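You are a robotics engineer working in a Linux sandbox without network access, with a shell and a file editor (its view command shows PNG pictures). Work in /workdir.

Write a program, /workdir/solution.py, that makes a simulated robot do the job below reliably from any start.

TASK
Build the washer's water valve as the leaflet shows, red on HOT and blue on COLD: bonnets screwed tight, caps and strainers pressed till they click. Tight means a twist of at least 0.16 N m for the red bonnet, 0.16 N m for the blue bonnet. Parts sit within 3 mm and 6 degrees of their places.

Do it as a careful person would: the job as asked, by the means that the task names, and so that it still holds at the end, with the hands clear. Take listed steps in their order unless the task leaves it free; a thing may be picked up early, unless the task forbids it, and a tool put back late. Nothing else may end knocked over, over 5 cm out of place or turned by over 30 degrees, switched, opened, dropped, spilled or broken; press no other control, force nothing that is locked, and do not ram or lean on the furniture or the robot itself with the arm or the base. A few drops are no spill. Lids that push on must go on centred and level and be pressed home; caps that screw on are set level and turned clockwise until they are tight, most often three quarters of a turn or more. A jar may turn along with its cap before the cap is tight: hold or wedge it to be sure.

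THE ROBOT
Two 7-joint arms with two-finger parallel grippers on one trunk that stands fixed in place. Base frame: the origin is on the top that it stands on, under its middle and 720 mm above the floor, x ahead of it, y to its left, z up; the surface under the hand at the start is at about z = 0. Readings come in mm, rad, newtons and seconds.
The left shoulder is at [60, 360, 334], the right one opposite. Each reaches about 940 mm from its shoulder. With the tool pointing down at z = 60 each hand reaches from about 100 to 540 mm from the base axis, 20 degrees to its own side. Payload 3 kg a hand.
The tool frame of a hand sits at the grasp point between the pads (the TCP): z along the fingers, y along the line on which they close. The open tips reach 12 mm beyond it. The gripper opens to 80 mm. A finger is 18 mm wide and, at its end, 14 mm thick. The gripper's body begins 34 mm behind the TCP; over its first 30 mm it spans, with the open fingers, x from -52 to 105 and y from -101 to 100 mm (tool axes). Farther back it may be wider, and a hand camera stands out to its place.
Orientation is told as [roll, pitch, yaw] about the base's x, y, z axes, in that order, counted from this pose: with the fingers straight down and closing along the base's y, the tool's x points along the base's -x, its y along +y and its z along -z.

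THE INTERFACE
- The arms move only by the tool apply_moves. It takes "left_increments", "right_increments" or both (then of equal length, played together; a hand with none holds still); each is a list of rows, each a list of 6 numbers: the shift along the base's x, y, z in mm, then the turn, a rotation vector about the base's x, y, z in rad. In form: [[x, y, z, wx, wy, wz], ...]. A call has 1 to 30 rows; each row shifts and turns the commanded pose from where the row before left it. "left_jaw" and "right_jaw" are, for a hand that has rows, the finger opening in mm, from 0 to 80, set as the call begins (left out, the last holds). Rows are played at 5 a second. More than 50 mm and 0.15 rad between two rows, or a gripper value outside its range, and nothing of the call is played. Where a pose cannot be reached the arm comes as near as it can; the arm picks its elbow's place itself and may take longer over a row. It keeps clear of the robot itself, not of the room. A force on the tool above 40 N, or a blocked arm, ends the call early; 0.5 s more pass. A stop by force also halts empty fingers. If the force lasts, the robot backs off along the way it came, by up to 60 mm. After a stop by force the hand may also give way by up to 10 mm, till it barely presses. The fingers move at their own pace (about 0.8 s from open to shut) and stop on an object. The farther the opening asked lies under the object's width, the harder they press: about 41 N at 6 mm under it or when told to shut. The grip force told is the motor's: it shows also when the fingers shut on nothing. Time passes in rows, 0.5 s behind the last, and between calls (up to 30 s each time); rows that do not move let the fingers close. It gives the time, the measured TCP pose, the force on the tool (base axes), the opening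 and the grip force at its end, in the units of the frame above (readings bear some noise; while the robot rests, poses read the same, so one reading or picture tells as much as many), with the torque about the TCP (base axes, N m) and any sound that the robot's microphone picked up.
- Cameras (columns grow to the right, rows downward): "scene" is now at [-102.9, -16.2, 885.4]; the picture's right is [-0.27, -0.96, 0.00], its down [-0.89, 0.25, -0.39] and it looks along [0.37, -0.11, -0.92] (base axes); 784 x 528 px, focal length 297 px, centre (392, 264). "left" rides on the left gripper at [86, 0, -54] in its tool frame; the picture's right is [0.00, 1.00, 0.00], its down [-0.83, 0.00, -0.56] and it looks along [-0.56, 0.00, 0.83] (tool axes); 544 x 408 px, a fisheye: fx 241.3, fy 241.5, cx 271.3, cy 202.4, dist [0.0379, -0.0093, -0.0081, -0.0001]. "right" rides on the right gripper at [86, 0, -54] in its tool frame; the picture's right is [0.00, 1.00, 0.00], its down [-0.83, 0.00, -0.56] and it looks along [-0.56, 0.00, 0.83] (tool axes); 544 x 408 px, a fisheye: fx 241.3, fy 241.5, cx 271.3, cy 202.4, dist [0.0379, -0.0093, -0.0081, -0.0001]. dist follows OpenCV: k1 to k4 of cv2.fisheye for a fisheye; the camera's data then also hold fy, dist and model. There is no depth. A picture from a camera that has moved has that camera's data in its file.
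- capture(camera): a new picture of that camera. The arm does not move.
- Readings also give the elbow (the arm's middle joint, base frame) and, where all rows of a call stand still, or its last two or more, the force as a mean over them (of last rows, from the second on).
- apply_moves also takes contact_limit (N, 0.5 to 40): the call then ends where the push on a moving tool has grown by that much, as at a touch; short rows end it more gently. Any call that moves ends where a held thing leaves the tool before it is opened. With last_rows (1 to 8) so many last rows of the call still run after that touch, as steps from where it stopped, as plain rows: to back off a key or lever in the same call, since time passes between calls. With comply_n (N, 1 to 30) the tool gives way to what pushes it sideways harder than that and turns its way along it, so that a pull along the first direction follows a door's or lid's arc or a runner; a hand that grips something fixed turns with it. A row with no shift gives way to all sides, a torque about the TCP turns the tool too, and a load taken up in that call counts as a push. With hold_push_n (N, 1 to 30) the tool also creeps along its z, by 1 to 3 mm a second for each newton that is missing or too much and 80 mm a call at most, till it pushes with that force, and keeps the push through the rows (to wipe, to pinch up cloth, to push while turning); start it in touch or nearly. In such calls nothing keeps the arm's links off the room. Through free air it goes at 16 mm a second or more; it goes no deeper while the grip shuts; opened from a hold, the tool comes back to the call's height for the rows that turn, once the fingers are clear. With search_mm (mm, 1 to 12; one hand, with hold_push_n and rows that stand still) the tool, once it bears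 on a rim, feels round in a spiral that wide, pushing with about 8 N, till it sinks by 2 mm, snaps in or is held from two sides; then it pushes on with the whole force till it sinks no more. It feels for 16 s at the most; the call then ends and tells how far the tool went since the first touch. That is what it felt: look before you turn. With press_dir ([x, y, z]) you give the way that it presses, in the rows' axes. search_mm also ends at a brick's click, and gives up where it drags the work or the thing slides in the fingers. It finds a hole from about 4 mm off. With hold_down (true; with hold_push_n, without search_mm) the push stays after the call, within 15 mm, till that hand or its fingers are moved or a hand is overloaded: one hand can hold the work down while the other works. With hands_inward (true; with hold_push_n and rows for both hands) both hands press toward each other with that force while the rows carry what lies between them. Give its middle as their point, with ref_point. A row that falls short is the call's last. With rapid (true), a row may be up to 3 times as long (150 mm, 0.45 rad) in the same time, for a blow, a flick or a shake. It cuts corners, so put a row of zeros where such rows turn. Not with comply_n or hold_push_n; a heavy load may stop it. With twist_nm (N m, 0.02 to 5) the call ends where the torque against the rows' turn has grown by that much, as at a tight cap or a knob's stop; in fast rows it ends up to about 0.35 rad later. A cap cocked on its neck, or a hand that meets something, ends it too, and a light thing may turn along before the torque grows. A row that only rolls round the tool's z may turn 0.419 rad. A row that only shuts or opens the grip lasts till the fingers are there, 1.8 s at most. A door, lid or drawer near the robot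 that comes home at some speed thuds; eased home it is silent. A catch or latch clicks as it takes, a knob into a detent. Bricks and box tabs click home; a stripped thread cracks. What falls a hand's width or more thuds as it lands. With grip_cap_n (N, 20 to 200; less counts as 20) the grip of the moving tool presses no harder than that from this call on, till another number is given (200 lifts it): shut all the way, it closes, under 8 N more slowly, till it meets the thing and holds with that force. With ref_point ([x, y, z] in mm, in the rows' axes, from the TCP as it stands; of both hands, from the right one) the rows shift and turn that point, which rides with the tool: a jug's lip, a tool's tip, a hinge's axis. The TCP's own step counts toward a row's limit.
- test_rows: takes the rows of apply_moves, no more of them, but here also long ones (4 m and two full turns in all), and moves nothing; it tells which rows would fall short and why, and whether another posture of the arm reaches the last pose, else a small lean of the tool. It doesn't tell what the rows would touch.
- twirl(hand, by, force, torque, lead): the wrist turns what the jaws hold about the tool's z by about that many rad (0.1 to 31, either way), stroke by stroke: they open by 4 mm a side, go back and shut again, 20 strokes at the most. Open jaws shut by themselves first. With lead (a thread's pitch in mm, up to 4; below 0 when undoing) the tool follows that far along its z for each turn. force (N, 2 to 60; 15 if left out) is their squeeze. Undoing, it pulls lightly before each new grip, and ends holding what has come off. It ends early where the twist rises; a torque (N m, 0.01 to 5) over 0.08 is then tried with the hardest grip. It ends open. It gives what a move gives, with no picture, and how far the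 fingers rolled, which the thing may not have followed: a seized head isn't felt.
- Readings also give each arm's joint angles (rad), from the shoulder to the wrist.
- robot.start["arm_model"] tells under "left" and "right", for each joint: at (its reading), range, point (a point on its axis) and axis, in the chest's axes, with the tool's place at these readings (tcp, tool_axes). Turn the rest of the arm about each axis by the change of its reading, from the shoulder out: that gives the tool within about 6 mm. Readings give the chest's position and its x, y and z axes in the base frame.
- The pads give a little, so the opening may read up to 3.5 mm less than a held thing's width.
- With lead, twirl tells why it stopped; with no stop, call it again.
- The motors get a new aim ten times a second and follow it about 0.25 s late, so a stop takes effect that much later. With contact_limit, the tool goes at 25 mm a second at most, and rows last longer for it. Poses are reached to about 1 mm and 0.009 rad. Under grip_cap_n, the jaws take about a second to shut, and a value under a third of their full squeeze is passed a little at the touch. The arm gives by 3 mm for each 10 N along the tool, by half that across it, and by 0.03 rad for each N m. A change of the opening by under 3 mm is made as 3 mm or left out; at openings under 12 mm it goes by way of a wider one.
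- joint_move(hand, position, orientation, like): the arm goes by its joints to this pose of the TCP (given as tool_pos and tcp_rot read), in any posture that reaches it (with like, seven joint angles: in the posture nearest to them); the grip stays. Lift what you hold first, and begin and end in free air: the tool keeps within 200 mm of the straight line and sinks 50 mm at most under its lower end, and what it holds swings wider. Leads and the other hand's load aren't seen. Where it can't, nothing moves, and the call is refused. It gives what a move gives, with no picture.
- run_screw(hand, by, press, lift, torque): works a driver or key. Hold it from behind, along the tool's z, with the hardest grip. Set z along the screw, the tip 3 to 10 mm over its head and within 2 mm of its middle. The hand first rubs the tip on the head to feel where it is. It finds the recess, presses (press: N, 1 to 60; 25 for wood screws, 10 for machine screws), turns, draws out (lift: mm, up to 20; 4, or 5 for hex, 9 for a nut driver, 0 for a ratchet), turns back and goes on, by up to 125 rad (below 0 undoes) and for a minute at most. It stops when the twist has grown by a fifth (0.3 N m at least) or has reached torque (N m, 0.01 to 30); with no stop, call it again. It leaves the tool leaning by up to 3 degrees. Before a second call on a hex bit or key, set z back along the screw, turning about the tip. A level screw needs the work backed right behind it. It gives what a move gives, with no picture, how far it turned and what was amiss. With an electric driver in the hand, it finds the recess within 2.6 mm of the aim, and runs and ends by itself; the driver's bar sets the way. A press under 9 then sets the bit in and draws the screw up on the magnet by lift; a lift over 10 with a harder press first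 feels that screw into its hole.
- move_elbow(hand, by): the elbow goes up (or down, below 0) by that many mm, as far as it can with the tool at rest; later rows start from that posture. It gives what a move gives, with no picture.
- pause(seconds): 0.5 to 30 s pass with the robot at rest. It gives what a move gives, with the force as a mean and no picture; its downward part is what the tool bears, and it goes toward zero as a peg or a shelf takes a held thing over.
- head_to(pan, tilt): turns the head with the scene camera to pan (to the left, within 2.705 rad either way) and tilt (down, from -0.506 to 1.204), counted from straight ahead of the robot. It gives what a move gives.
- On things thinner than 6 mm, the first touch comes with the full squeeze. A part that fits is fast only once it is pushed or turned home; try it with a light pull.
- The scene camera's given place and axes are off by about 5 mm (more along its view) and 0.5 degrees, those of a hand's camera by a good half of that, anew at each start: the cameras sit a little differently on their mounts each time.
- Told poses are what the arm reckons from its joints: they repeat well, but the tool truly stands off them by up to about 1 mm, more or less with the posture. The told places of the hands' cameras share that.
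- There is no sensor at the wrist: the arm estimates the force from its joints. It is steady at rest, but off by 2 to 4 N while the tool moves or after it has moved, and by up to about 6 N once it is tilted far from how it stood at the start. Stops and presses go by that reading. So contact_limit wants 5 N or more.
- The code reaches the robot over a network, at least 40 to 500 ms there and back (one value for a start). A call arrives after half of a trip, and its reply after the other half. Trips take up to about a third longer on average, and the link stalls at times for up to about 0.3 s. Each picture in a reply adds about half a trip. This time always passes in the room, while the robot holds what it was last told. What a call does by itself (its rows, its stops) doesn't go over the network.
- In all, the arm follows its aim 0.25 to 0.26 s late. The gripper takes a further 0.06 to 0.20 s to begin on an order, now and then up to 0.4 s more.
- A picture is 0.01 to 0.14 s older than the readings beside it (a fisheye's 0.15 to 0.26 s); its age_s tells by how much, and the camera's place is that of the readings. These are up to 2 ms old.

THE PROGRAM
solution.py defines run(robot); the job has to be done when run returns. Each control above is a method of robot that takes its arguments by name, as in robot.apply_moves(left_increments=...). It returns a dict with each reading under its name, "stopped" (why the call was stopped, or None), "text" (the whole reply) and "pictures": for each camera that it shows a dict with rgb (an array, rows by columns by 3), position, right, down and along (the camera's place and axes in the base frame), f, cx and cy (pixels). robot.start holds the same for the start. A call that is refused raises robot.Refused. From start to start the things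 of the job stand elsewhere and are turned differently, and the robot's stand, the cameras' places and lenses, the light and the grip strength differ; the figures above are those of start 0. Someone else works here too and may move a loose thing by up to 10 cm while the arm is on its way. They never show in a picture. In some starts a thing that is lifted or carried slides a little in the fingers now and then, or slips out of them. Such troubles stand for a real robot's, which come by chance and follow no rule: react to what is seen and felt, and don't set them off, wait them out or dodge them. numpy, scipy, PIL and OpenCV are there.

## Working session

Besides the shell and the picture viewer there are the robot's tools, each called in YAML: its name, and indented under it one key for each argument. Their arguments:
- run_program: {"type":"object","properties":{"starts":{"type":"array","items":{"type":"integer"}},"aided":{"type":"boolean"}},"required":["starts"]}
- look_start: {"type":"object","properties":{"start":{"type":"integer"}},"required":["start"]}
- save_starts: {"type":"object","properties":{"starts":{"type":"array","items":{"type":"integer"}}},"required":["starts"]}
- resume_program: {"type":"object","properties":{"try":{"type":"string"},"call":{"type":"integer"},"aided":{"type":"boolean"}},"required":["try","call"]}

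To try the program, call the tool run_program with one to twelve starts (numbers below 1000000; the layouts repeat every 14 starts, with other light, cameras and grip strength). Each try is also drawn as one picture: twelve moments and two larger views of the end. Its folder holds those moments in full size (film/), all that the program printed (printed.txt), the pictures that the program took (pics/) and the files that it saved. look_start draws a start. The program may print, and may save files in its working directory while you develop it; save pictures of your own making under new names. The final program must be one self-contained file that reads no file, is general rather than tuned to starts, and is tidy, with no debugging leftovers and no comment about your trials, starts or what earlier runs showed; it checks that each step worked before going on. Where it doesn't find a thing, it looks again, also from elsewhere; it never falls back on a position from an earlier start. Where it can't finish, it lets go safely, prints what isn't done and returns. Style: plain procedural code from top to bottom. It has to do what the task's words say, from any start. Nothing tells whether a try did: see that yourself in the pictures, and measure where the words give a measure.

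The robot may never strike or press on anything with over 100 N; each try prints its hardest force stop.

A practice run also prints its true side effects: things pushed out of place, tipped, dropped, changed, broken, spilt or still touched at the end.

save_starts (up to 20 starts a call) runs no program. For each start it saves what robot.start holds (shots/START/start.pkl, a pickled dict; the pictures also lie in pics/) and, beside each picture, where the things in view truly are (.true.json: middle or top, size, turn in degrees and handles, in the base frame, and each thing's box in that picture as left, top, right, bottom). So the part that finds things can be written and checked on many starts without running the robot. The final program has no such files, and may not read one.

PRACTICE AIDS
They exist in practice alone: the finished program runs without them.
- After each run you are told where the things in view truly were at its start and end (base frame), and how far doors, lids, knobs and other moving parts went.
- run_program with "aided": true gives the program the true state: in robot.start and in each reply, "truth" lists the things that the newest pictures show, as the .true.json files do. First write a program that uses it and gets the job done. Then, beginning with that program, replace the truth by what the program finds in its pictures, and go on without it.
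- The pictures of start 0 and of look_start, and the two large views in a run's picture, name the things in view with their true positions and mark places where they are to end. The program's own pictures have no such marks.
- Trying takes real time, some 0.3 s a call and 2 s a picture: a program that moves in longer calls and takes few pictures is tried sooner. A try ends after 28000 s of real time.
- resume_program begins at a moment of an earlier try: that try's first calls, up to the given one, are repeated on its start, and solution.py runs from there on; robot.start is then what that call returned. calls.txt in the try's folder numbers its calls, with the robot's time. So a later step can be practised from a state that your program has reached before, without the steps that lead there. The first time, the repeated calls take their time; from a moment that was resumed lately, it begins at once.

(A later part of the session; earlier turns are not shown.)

View /workdir/m0.png

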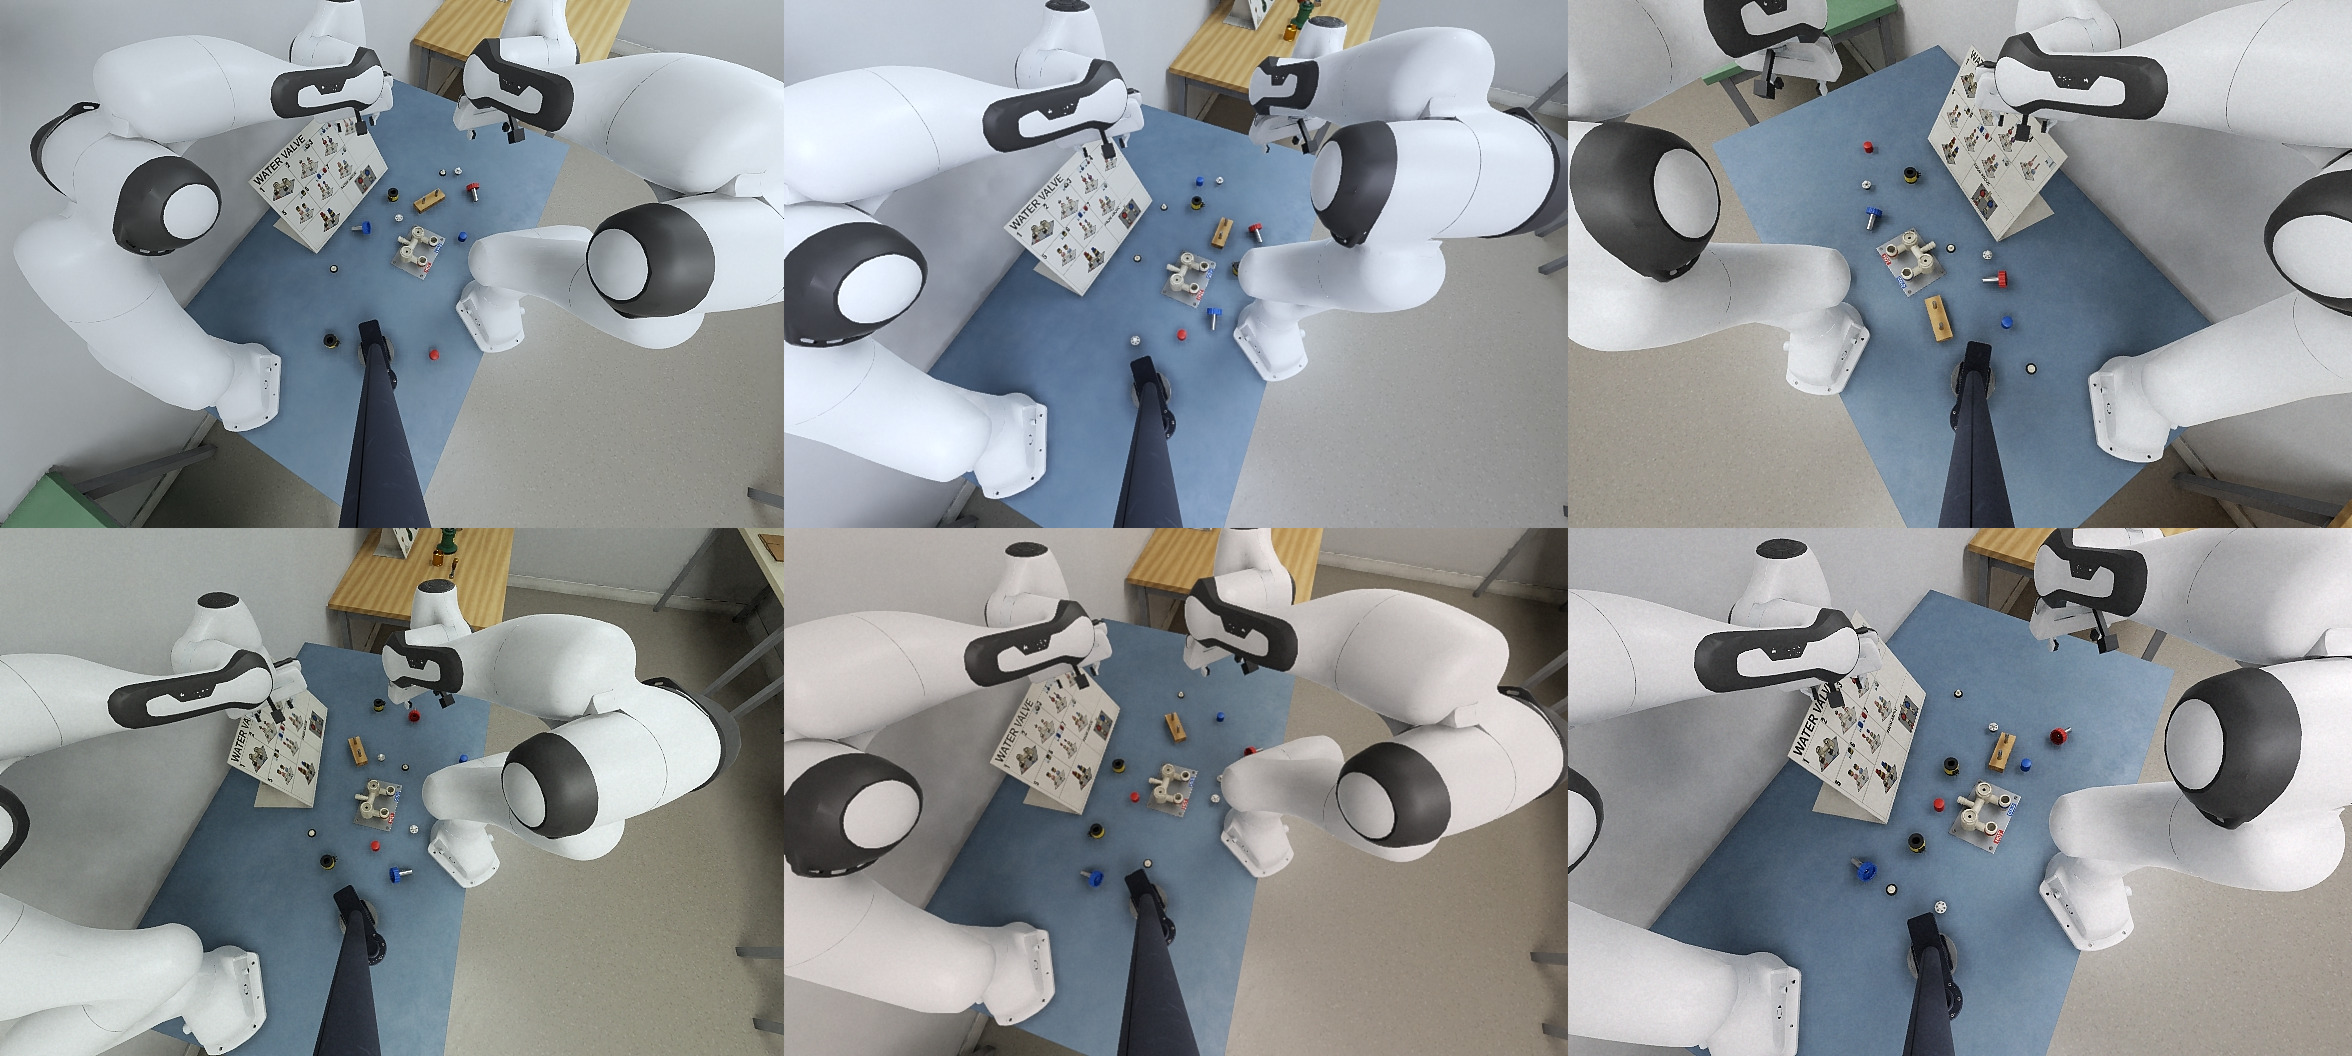

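View /workdir/m1.png

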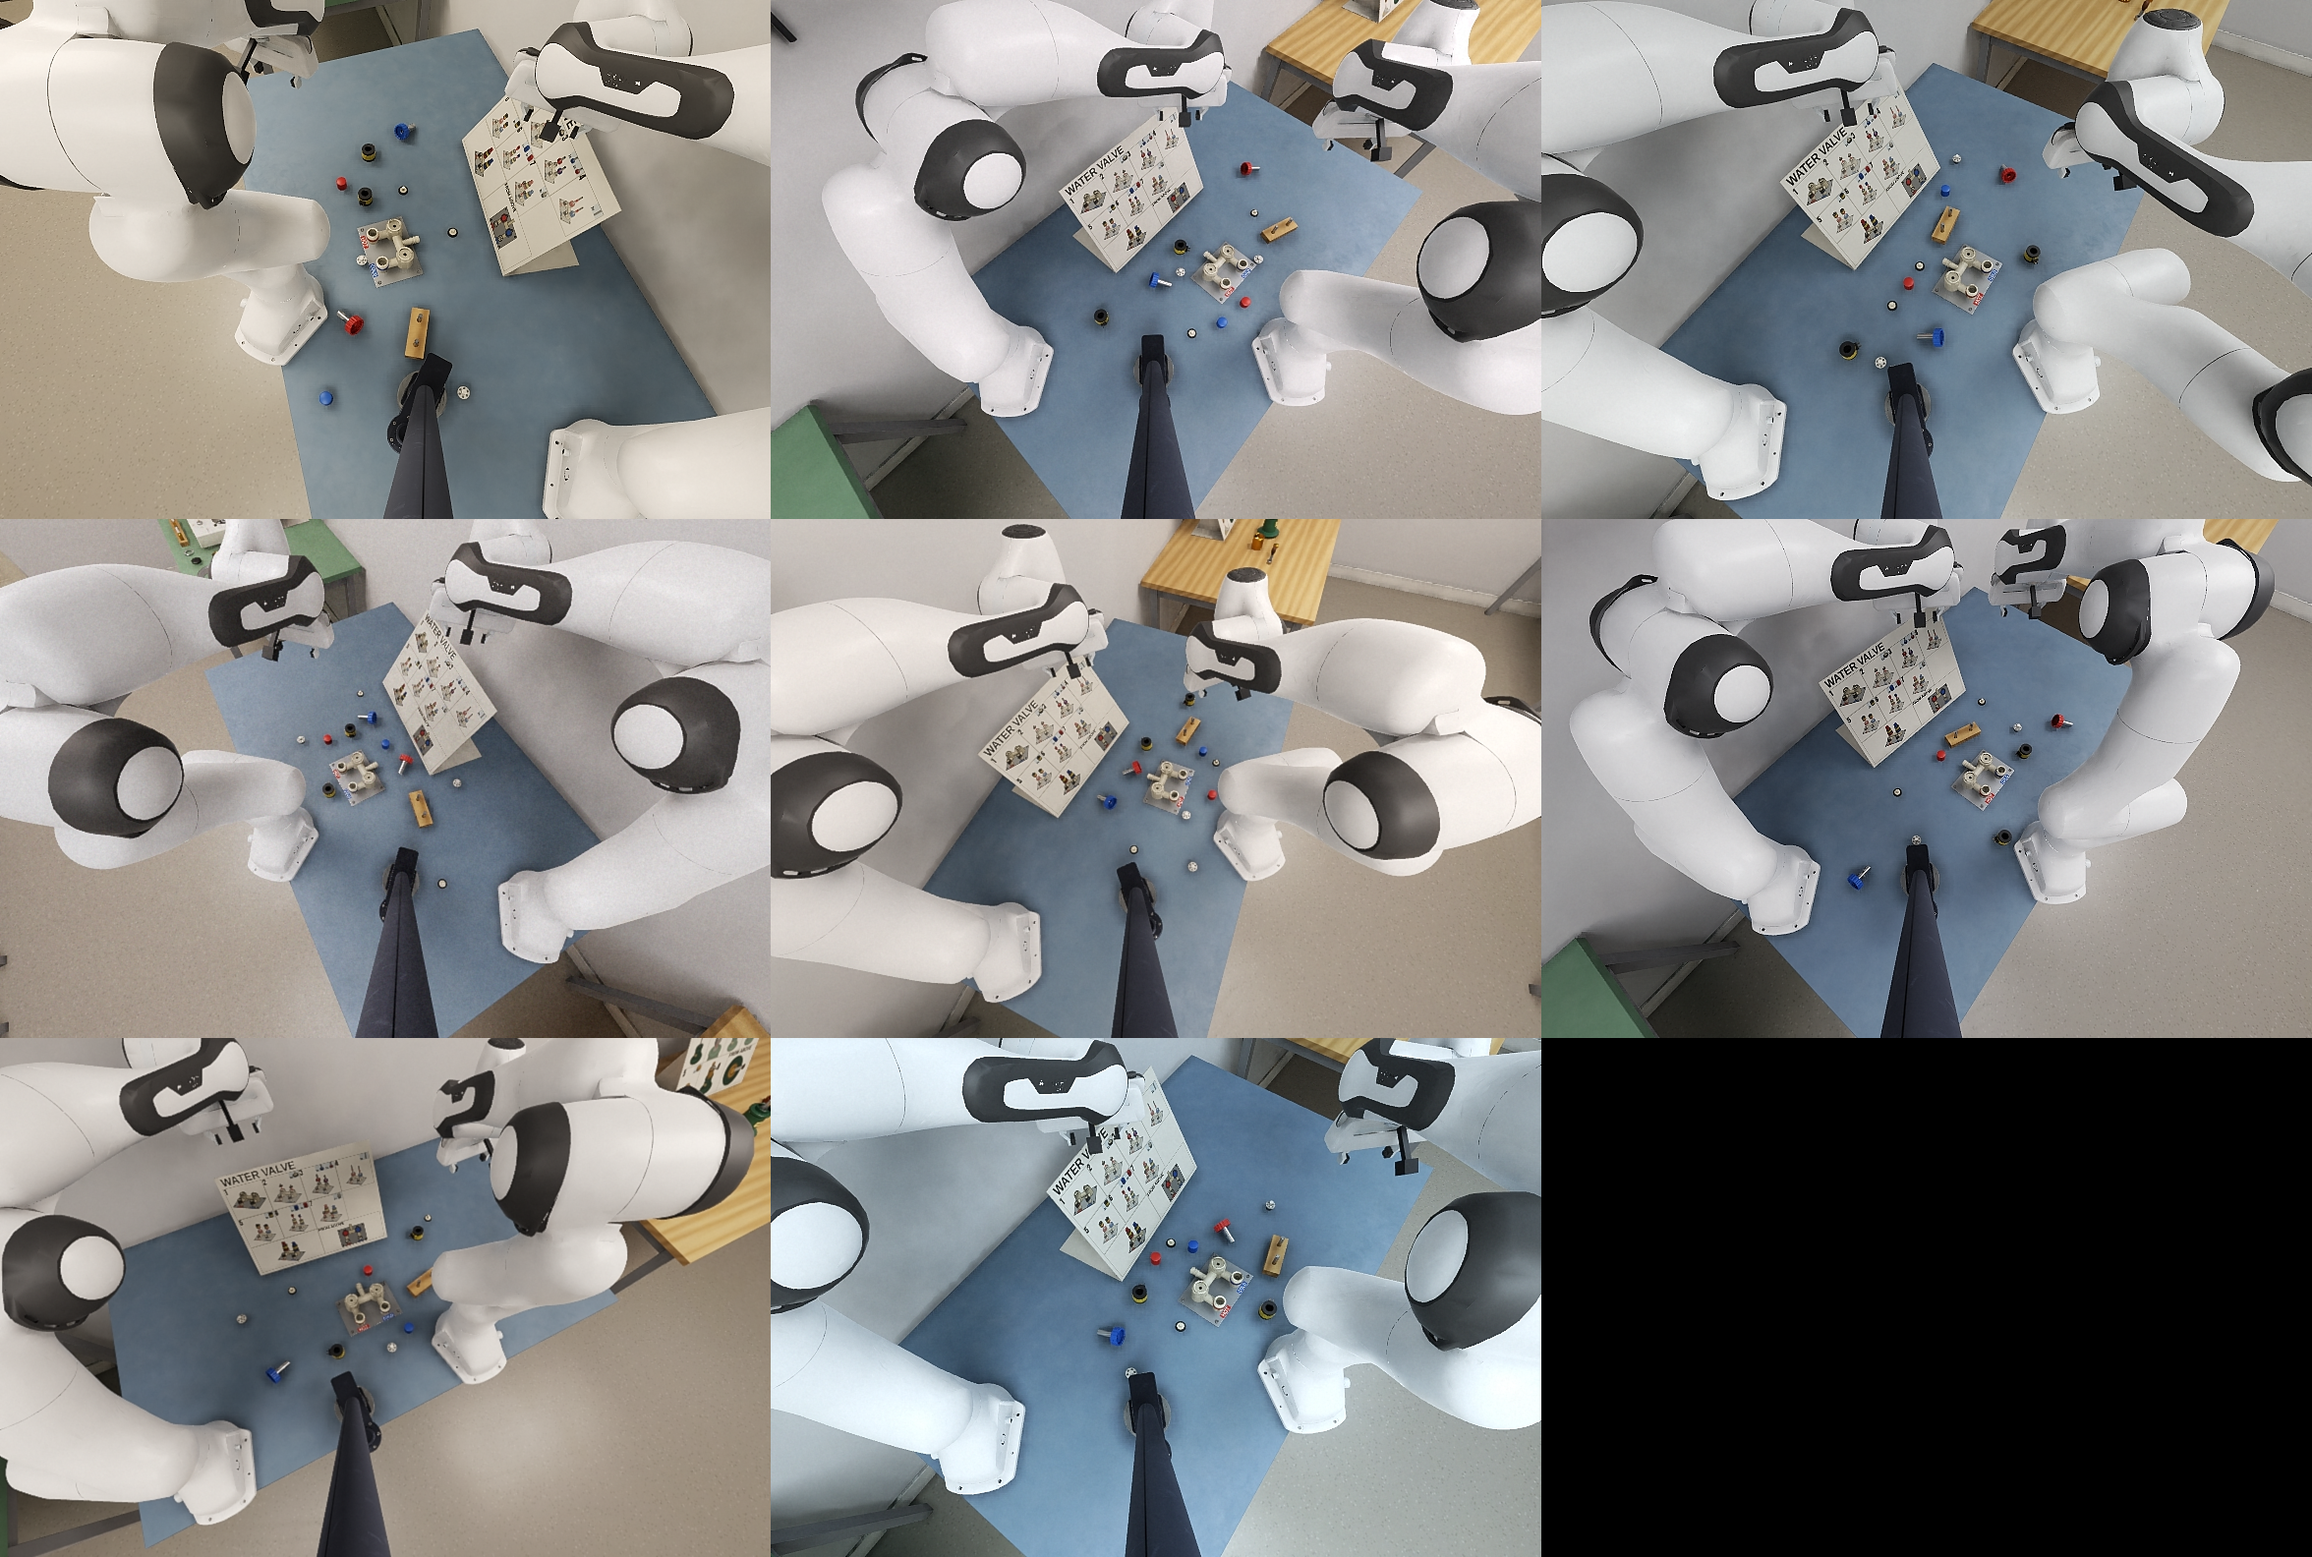

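```bash
cd /workdir; mkdir -p dev; cat > solution.py <<'EOF'
import numpy as np
from scipy.spatial.transform import Rotation as Rot
R0=np.diag([-1.,1,-1])
def Rof(rpy): return Rot.from_euler('xyz',rpy).as_matrix()@R0
def look(robot,hand,target,dist,yaw,fromvert):
    rpy=[0,-np.radians(fromvert-34.2),np.radians(yaw)]
    R=Rof(rpy)
    cam=np.array(target)-dist*(R@np.array([-.562,0,.827]))
    p=cam-R@np.array([86,0,-54])
    try:
        r=robot.joint_move(hand=hand,position=p.tolist(),orientation=rpy)
        print(r['text'])
        r=robot.capture(camera=hand)
        print(r.keys()); print(r['text'])
    except robot.Refused as e: print('refused',e)
def run(robot):
    print(robot.start.keys()); print(robot.start.get('truth'))
    r=robot.joint_move(hand='left',position=[350,400,350],orientation=[0,0,0])
    n=np.array([-.755,-.656,0]); u=np.array([.656,-.755,0]); v=-n*.454+np.array([0,0,.89])
    c=np.array([546,-9,132.])
    look(robot,'right',c,260,41,63)
    for b in (50,-60):
        for a in (-150,-50,50,150):
            look(robot,'right',c+a*u+b*v,135,41,63)
    look(robot,'right',[290,-230,30],260,20,34)
    look(robot,'right',[290,-230,30],170,20,34)
    look(robot,'right',[290,-230,30],170,-30,34)
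    look(robot,'right',[290,-230,30],150,20,5)
    robot.capture(camera='scene')
EOF
```

```text
(no output)
```

run_program:
  starts: [0]
  aided: true

```text
start 0: the program ran to its end; ended at 24 s after 27 calls; force stops 1, the hardest at 40 N; side effects: none; picture: runs/002_start0/film.png
truly, at the start (base frame, mm): black diaphragm middle [291.0, 64.0, 9.0], turned 116.0 degrees; steel plunger middle [439.0, -285.0, 32.0], turned -71.0 degrees; solenoid coil middle [64.0, 111.0, 17.0], turned 143.0 degrees; black diaphragm middle [557.0, -402.0, 9.0], turned 101.0 degrees; steel plunger middle [457.0, -338.0, 32.0], turned -71.0 degrees; solenoid coil middle [500.0, -190.0, 17.0], turned 43.0 degrees; red bonnet middle [433.0, -474.0, 16.0], turned 176.0 degrees; red coil cap middle [-51.0, -156.0, 13.0], turned -168.0 degrees; inlet strainer middle [409.0, -188.0, 14.0], turned 11.0 degrees; blue bonnet middle [404.0, -53.0, 16.0], turned 71.0 degrees; blue coil cap middle [282.0, -372.0, 13.0], turned -149.0 degrees; inlet strainer middle [542.0, -455.0, 14.0], turned -135.0 degrees; leaflet middle [568.0, 10.0, 133.0], turned -49.0 degrees; plunger holder middle [448.0, -312.0, 11.0], turned -71.0 degrees
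truly, at the end (base frame, mm): black diaphragm middle [291.0, 64.0, 9.0], turned 116.0 degrees; steel plunger middle [439.0, -285.0, 32.0], turned -71.0 degrees; solenoid coil middle [64.0, 111.0, 17.0], turned 143.0 degrees; black diaphragm middle [557.0, -402.0, 9.0], turned 101.0 degrees; steel plunger middle [457.0, -338.0, 32.0], turned -71.0 degrees; solenoid coil middle [500.0, -190.0, 17.0], turned 43.0 degrees; red bonnet middle [433.0, -474.0, 16.0], turned 176.0 degrees; red coil cap middle [-51.0, -156.0, 13.0], turned -168.0 degrees; inlet strainer middle [409.0, -188.0, 14.0], turned 11.0 degrees; blue bonnet middle [404.0, -53.0, 16.0], turned 71.0 degrees; blue coil cap middle [282.0, -372.0, 13.0], turned -149.0 degrees; inlet strainer middle [542.0, -455.0, 14.0], turned -135.0 degrees; plunger holder middle [448.0, -312.0, 11.0], turned -71.0 degrees; leaflet middle [568.0, 10.0, 133.0], turned -49.0 degrees
-0.09]
right_grip_width: 80.0
right_finger_force: 0.0
right_joint angles: [-0.719, 0.346, 1.449, 2.705, 2.402, -0.518, -2.098]
right_elbow: [201.0, -375.1, 628.2]
the left forearm leant on something, up to 37 N
chest position: [-0.2, 0.3, 334.0]
chest axes: [[1.0, 0.0, 0.0], [0.0, 1.0, -0.0004], [0.0, 0.0004, 1.0]]
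head pan, tilt: [-0.278, 1.173]
hardest press of base, trunk or arm so far: 60 N
stops so far: 3, the hardest at 40 N
dict_keys(['stopped', 'text', 'taken', 'truth', 'pictures'])
taken
clock: 22.5
left_tool_pos: [551.3, 126.8, 374.7]
left_tcp_rot: [-0.004, -0.01, -0.007]
left_ft_force: [0.2, -0.9, 1.2]
left_torque: [0.02, 0.03, -0.04]
left_grip_width: 80.0
left_finger_force: 0.2
left_joint angles: [0.48, -0.047, -0.035, 2.014, -0.003, 1.162, 0.438]
left_elbow: [121.0, 331.0, 654.0]
right_tool_pos: [282.2, -225.9, 117.0]
right_tcp_rot: [0.0, 0.002, -0.527]
right_ft_force: [-0.3, -1.1, 0.4]
right_torque: [0.04, -0.03, -0.11]
right_grip_width: 80.0
right_finger_force: 0.1
right_joint angles: [-0.538, 0.23, 1.229, 2.651, 2.644, -0.463, -1.48]
right_elbow: [184.9, -344.2, 634.8]
the left forearm leant on something, up to 35 N
chest position: [-0.2, 0.3, 334.0]
chest axes: [[1.0, 0.0, 0.0], [0.0, 1.0, -0.0004], [0.0, 0.0004, 1.0]]
head pan, tilt: [-0.278, 1.173]
hardest press of base, trunk or arm so far: 60 N
stops so far: 3, the hardest at 40 N
dict_keys(['stopped', 'text', 'taken', 'truth', 'pictures'])
taken
clock: 24.2
left_tool_pos: [551.3, 126.8, 374.7]
left_tcp_rot: [-0.004, -0.01, -0.007]
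left_ft_force: [0.1, -1.0, 1.2]
left_torque: [0.08, 0.06, -0.03]
left_grip_width: 80.0
left_finger_force: 0.1
left_joint angles: [0.48, -0.047, -0.035, 2.014, -0.003, 1.162, 0.438]
left_elbow: [121.0, 331.0, 654.0]
right_tool_pos: [320.2, -226.3, 103.7]
right_tcp_rot: [0.079, -0.065, -0.476]
right_ft_force: [-1.0, -0.1, -0.4]
right_torque: [0.08, -0.08, -0.21]
right_grip_width: 80.0
right_finger_force: 0.1
right_joint angles: [-0.429, 0.234, 1.1, 2.646, 2.449, -0.365, -1.372]
right_elbow: [190.0, -338.9, 633.0]
the left forearm leant on something, up to 38 N
chest position: [-0.2, 0.3, 334.0]
chest axes: [[1.0, 0.0, 0.0], [0.0, 1.0, -0.0004], [0.0, 0.0004, 1.0]]
head pan, tilt: [-0.278, 1.173]
hardest press of base, trunk or arm so far: 60 N
stops so far: 4, the hardest at 40 N
stopped (left hand): the arm was blocked (forearm on something outside); the commanded pose is now the measured one
dict_keys(['stopped', 'text', 'taken', 'truth', 'pictures'])
taken
```

```bash
cd /workdir; ls -R runs | head -80; cat runs/002_start0/calls.txt; head -c 6000 runs/002_start0/printed.txt
```

```text
runs:
002_start0

runs/002_start0:
calls.txt
film
film.png
pics
printed.txt
solution.py

runs/002_start0/film:
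00_0s.png
01_0s.png
02_7s.png
03_7s.png
04_13s.png
05_13s.png
06_21s.png
07_21s.png
08_24s.png
09_24s.png
10_24s.png
11_24s.png

runs/002_start0/pics:
000_left.json
000_left.png
000_right.json
000_right.png
000_scene.json
000_scene.png
003_right.json
003_right.png
006_right.json
006_right.png
008_right.json
008_right.png
010_right.json
010_right.png
012_right.json
012_right.png
015_right.json
015_right.png
017_right.json
017_right.png
019_right.json
019_right.png
021_right.json
021_right.png
025_right.json
025_right.png
027_right.json
027_right.png
029_right.json
029_right.png
030_scene.json
030_scene.png
1 1.8 s joint_move
2 3.9 s joint_move
3 3.9 s capture
4 6.6 s joint_move
5 6.7 s capture
6 8.2 s joint_move
7 8.3 s capture
8 9.8 s joint_move
9 9.8 s capture
10 11.1 s joint_move
11 11.1 s capture
12 12.7 s joint_move
13 12.7 s capture
14 13.8 s joint_move
15 13.9 s capture
16 15.2 s joint_move
17 15.3 s capture
18 16.7 s joint_move
19 16.8 s capture
20 20.8 s joint_move
21 20.9 s capture
22 22.5 s joint_move
23 22.6 s capture
24 24.2 s joint_move
25 24.2 s capture
26 24.4 s capture
dict_keys(['stopped', 'text', 'clock', 'left_tool_pos', 'left_tcp_rot', 'left_ft_force', 'left_torque', 'left_grip_width', 'left_finger_force', 'left_joint angles', 'left_elbow', 'right_tool_pos', 'right_tcp_rot', 'right_ft_force', 'right_torque', 'right_grip_width', 'right_finger_force', 'right_joint angles', 'right_elbow', 'chest position', 'chest axes', 'head pan, tilt', 'truth', 'pictures', 'arm_model'])
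[{'name': 'black diaphragm', 'centre': [291.0, 64.0, 9.0], 'size': [26.0, 26.0, 18.0], 'yaw': 116.0, 'tilt': 0, 'foot_top_z': [0.0, 18.0]}, {'name': 'steel plunger', 'centre': [439.0, -285.0, 32.0], 'size': [10.0, 10.0, 52.0], 'yaw': -71.0, 'tilt': 0, 'foot_top_z': [6.0, 58.0]}, {'name': 'solenoid coil', 'centre': [64.0, 111.0, 17.0], 'size': [36.0, 49.0, 34.0], 'yaw': 143.0, 'tilt': 0, 'foot_top_z': [0.0, 34.0]}, {'name': 'black diaphragm', 'centre': [557.0, -402.0, 9.0], 'size': [26.0, 26.0, 18.0], 'yaw': 101.0, 'tilt': 0, 'foot_top_z': [0.0, 18.0]}, {'name': 'steel plunger', 'centre': [457.0, -338.0, 32.0], 'size': [10.0, 10.0, 52.0], 'yaw': -71.0, 'tilt': 0, 'foot_top_z': [6.0, 58.0]}, {'name': 'solenoid coil', 'centre': [500.0, -190.0, 17.0], 'size': [36.0, 49.0, 34.0], 'yaw': 43.0, 'tilt': 0, 'foot_top_z': [0.0, 34.0]}, {'name': 'red bonnet', 'centre': [433.0, -474.0, 16.0], 'size': [43.0, 43.0, 60.0], 'yaw': 176.0, 'tilt': 107, 'foot_top_z': [-13.0, 46.0]}, {'name': 'red coil cap', 'centre': [-51.0, -156.0, 13.0], 'size': [26.0, 26.0, 26.0], 'yaw': -168.0, 'tilt': 0, 'foot_top_z': [0.0, 26.0]}, {'name': 'inlet strainer', 'centre': [409.0, -188.0, 14.0], 'size': [25.0, 25.0, 28.0], 'yaw': 11.0, 'tilt': 0, 'foot_top_z': [0.0, 28.0]}, {'name': 'blue bonnet', 'centre': [404.0, -53.0, 16.0], 'size': [43.0, 43.0, 60.0], 'yaw': 71.0, 'tilt': 107, 'foot_top_z': [-13.0, 46.0]}, {'name': 'blue coil cap', 'centre': [282.0, -372.0, 13.0], 'size': [26.0, 26.0, 26.0], 'yaw': -149.0, 'tilt': 0, 'foot_top_z': [0.0, 26.0]}, {'name': 'inlet strainer', 'centre': [542.0, -455.0, 14.0], 'size': [25.0, 25.0, 28.0], 'yaw': -135.0, 'tilt': 0, 'foot_top_z': [0.0, 28.0]}, {'name': 'leaflet', 'centre': [568.0, 10.0, 133.0], 'size': [420.0, 193.0, 265.0], 'yaw': -49.0, 'tilt': 0, 'foot_top_z':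 [0.0, 265.0]}, {'name': 'plunger holder', 'centre': [448.0, -312.0, 11.0], 'size': [110.0, 40.0, 22.0], 'yaw': -71.0, 'tilt': 0, 'foot_top_z': [0.0, 22.0]}]
clock: 3.9
left_tool_pos: [551.7, 127.1, 374.6]
left_tcp_rot: [-0.004, -0.009, -0.007]
left_ft_force: [-0.1, -0.9, 0.6]
left_torque: [0.04, 0.1, 0.04]
left_grip_width: 80.0
left_finger_force: 0.1
left_joint angles: [0.48, -0.045, -0.037, 2.012, -0.003, 1.164, 0.438]
left_elbow: [121.9, 331.0, 653.0]
right_tool_pos: [448.0, -94.1, 243.6]
right_tcp_rot: [-0.002, -0.506, 0.716]
right_ft_force: [-0.3, -1.2, -0.7]
right_torque: [0.12, -0.17, 0.03]
right_grip_width: 80.0
right_finger_force: 0.0
right_joint angles: [0.035, -0.241, 0.695, 2.707, 0.881, 0.173, -0.799]
right_elbow: [44.0, -307.9, 655.9]
the left forearm leant on something, up to 34 N
chest position: [-0.2, 0.3, 334.0]
chest axes: [[1.0, 0.0, -0.0001], [0.0, 1.0, -0.0001], [0.0001, 0.0001, 1.0]]
head pan, tilt: [-0.278, 1.173]
hardest press of base, trunk or arm so far: 33 N
stops so far: 1, the hardest at 40 N
dict_keys(['stopped', 'text', 'taken', 'truth', 'pictures'])
taken
clock: 6.6
left_tool_pos: [551.7, 127.1, 374.6]
left_tcp_rot: [-0.004, -0.009, -0.007]
left_ft_force: [-0.4, -0.7, 0.8]
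left_torque: [0.0, 0.11, 0.08]
left_grip_width: 80.0
left_finger_force: 0.0
left_joint angles: [0.48, -0.045, -0.037, 2.012, -0.003, 1.164, 0.438]
left_elbow: [121.9, 331.0, 653.0]
right_tool_pos: [451.0, 106.6, 231.7]
right_tcp_rot: [-0.003, -0.499, 0.714]
right_ft_force: [-1.3, -0.6, 0.5]
right_torque: [0.03, -0.23, -0.09]
right_grip_width: 80.0
right_finger_force: 0.1
right_joint angles: [1.159, 0.185, -0.297, 2.318, -0.185, 0.157, 0.342]
right_elbow: [137.0, -245.1, 629.9]
the left forearm leant on something, up to 36 N
chest position: [-0.2, 0.3, 334.0]
chest axes: [[1.0, 0.0, -0.0001], [0.0, 1.0, -0.0001], [0.0001, 0.0001, 1.0]]
head pan, tilt: [-0.278, 1.173]
hardest press of base, trunk or arm so far: 35 N
stops so far: 1, the hardest at 40 N
dict_keys(['stopped', 'text', 'taken', 'truth', 'pictures'])
taken
clock: 8.2
left_tool_pos: [551.8, 126.9, 374.8]
left_tcp_rot: [-0.004, -0.01, -0.007]
left_ft_force: [-0.5, -0.7, 0.9]
left_torque: [0.0, 0.1, 0.08]
left_grip_width: 80.0
left_finger_force: 0.1
left_joint angles: [0.48, -0.045, -0.037, 2.012, -0.003, 1.164, 0.438]
left_elbow: [121.9, 331.0, 653.0]
right_tool_pos: [516.3, 30.9, 231.8]
right_tcp_rot: [-0.002, -0.501, 0.716]
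right_ft_force: [-1.0, 0.5, 0.0]
right_torque: [-0.13, -0.08, -0.09]
right_grip_width: 80.0
right_finger_force: 0.0
right_joint angles: [0.761, 0.161, -0.047, 2.353, 0.051, 0.127, -0.047]
right_elbow: [158.1, -272.0, 633.0]
the left forearm leant on something, up to 17 N
chest position: [-0.2, 0.3, 334.0]
chest axes: [[1.0, 0.0, 0.0], [0.0, 1.0, -0.0003], [0.0, 0.0003, 1.0]]
head pan, tilt: [-0.278, 1.173]
hardest press of base, trunk or arm so far: 35 N
stops so far: 1, the hardest at 40 N
dict_keys(['stopped', 'text', 'taken', 'truth', 'pictures'])
taken
clock: 9.8
left_tool_pos: [551.7, 126.9, 374.8]
left_tcp_rot: [-0.004, -0.009, -0.007]
left_ft_force: [-0.4, -0.8, 0.9]
left_torque: [0.01, 0.08, 0.05]
left_grip_width: 80.0
left_finger_force: 0.1
left_joint angles: [0.48, -0.045, -0.037, 2.012, -0.003, 1.164, 0.438]
left_elbow: [121.9, 331.0, 653.0]
right_tool_pos: [581.5, -44.1, 231.9]
right_tcp_rot: [-0.002, -0.501, 0.717]
right_ft_force: [-2.0, 0.2, -0.9]
right_torque: [0.03, -0.22, -0.18]
right_grip_width: 80.0
right_finger_force: 0.0
right_joint angles: [0.396, 0.182, 0.171, 2.309, 0.283, 0.164, -0.428]
right_elbow: [181.1, -293.9, 629.9]
the left forearm leant on something, up to 21 N
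chest position: [-0.2, 0.3, 334.0]
chest axes: [[1.0, -0.0001, 0.0], [0.0001, 1.0, -0.0003], [0.0, 0.0003, 1.0]]
head pan, tilt: [-0.278, 1.173]
```

View /workdir/runs/002_start0/film.png

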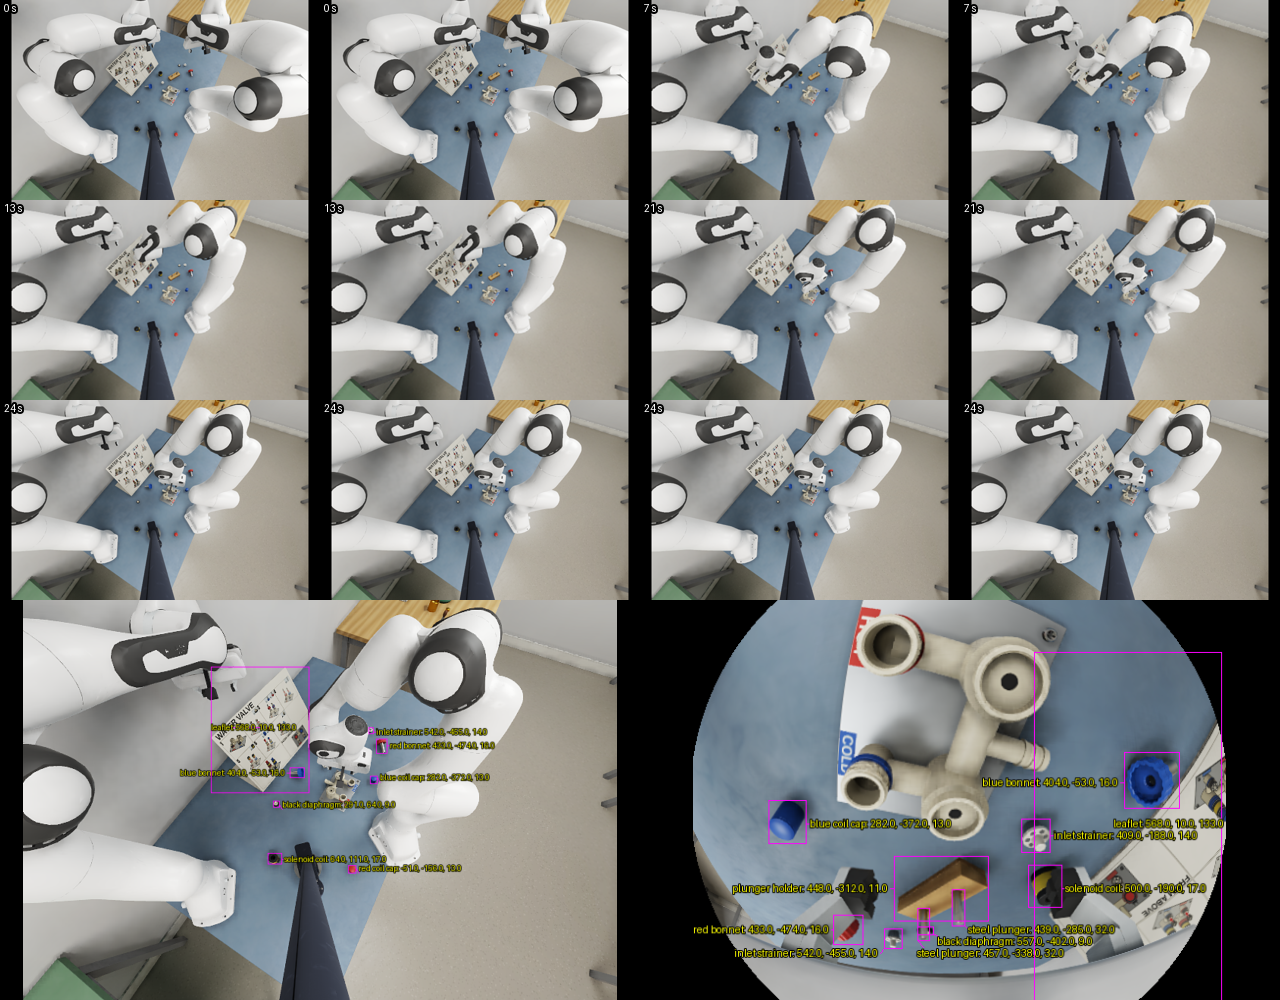

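```bash
cd /workdir; cat > dev/undist.py <<'EOF'
import cv2, json, numpy as np, sys
def load(path):
    c=json.load(open(path+'.json')); c['rgb']=cv2.imread(path+'.png')[:,:,::-1].copy(); 
    for k in ('position','right','down','along'): c[k]=np.array(c[k])
    return c
def project(c,P):
    d=np.asarray(P,float)-c['position']
    x,y,z=d@c['right'],d@c['down'],d@c['along']
    if c.get('model')=='fisheye':
        r=np.hypot(x,y)+1e-12; t=np.arctan2(r,z); k=c['dist']
        td=t*(1+k[0]*t**2+k[1]*t**4+k[2]*t**6+k[3]*t**8)
        return np.stack([c['cx']+c['f']*td*x/r,c['cy']+c['fy']*td*y/r],-1)
    return np.stack([c['cx']+c['f']*x/z,c['cy']+c['f']*y/z],-1)
def plane(c,o,u,v,w,h,s):
    a,b=np.meshgrid((np.arange(int(w*s))/s-w/2),(np.arange(int(h*s))/s-h/2))
    P=np.array(o)+a[...,None]*np.array(u)+b[...,None]*np.array(v)
    q=project(c,P).astype(np.float32)
    return cv2.remap(c['rgb'],q[...,0],q[...,1],cv2.INTER_CUBIC)
EOF
python3 -c "
import sys; sys.path.insert(0,'dev')
from undist import *
n=np.array([-.755,-.656,0]); u=np.array([.656,-.755,0]); v=-n*.454+np.array([0,0,.89]); c=np.array([546,-9,132.])
p='runs/002_start0/pics/'
cv2.imwrite('a.png',plane(load(p+'003_right'),c,u,-v,460,330,3)[:,:,::-1])
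ids=['006','008','010','012','015','017','019','021']
k=0;ims=[]
for b in (50,-60):
    for a in (-150,-50,50,150):
        ims.append(plane(load(p+ids[k]+'_right'),c+a*u+(b-5)*v,u,-v,125,135,5)); k+=1
cv2.imwrite('b.png',np.vstack([np.hstack(ims[:2]),np.hstack(ims[2:4])])[:,:,::-1])
cv2.imwrite('c.png',np.vstack([np.hstack(ims[4:6]),np.hstack(ims[6:8])])[:,:,::-1])
"
```

```text
(no output)
```

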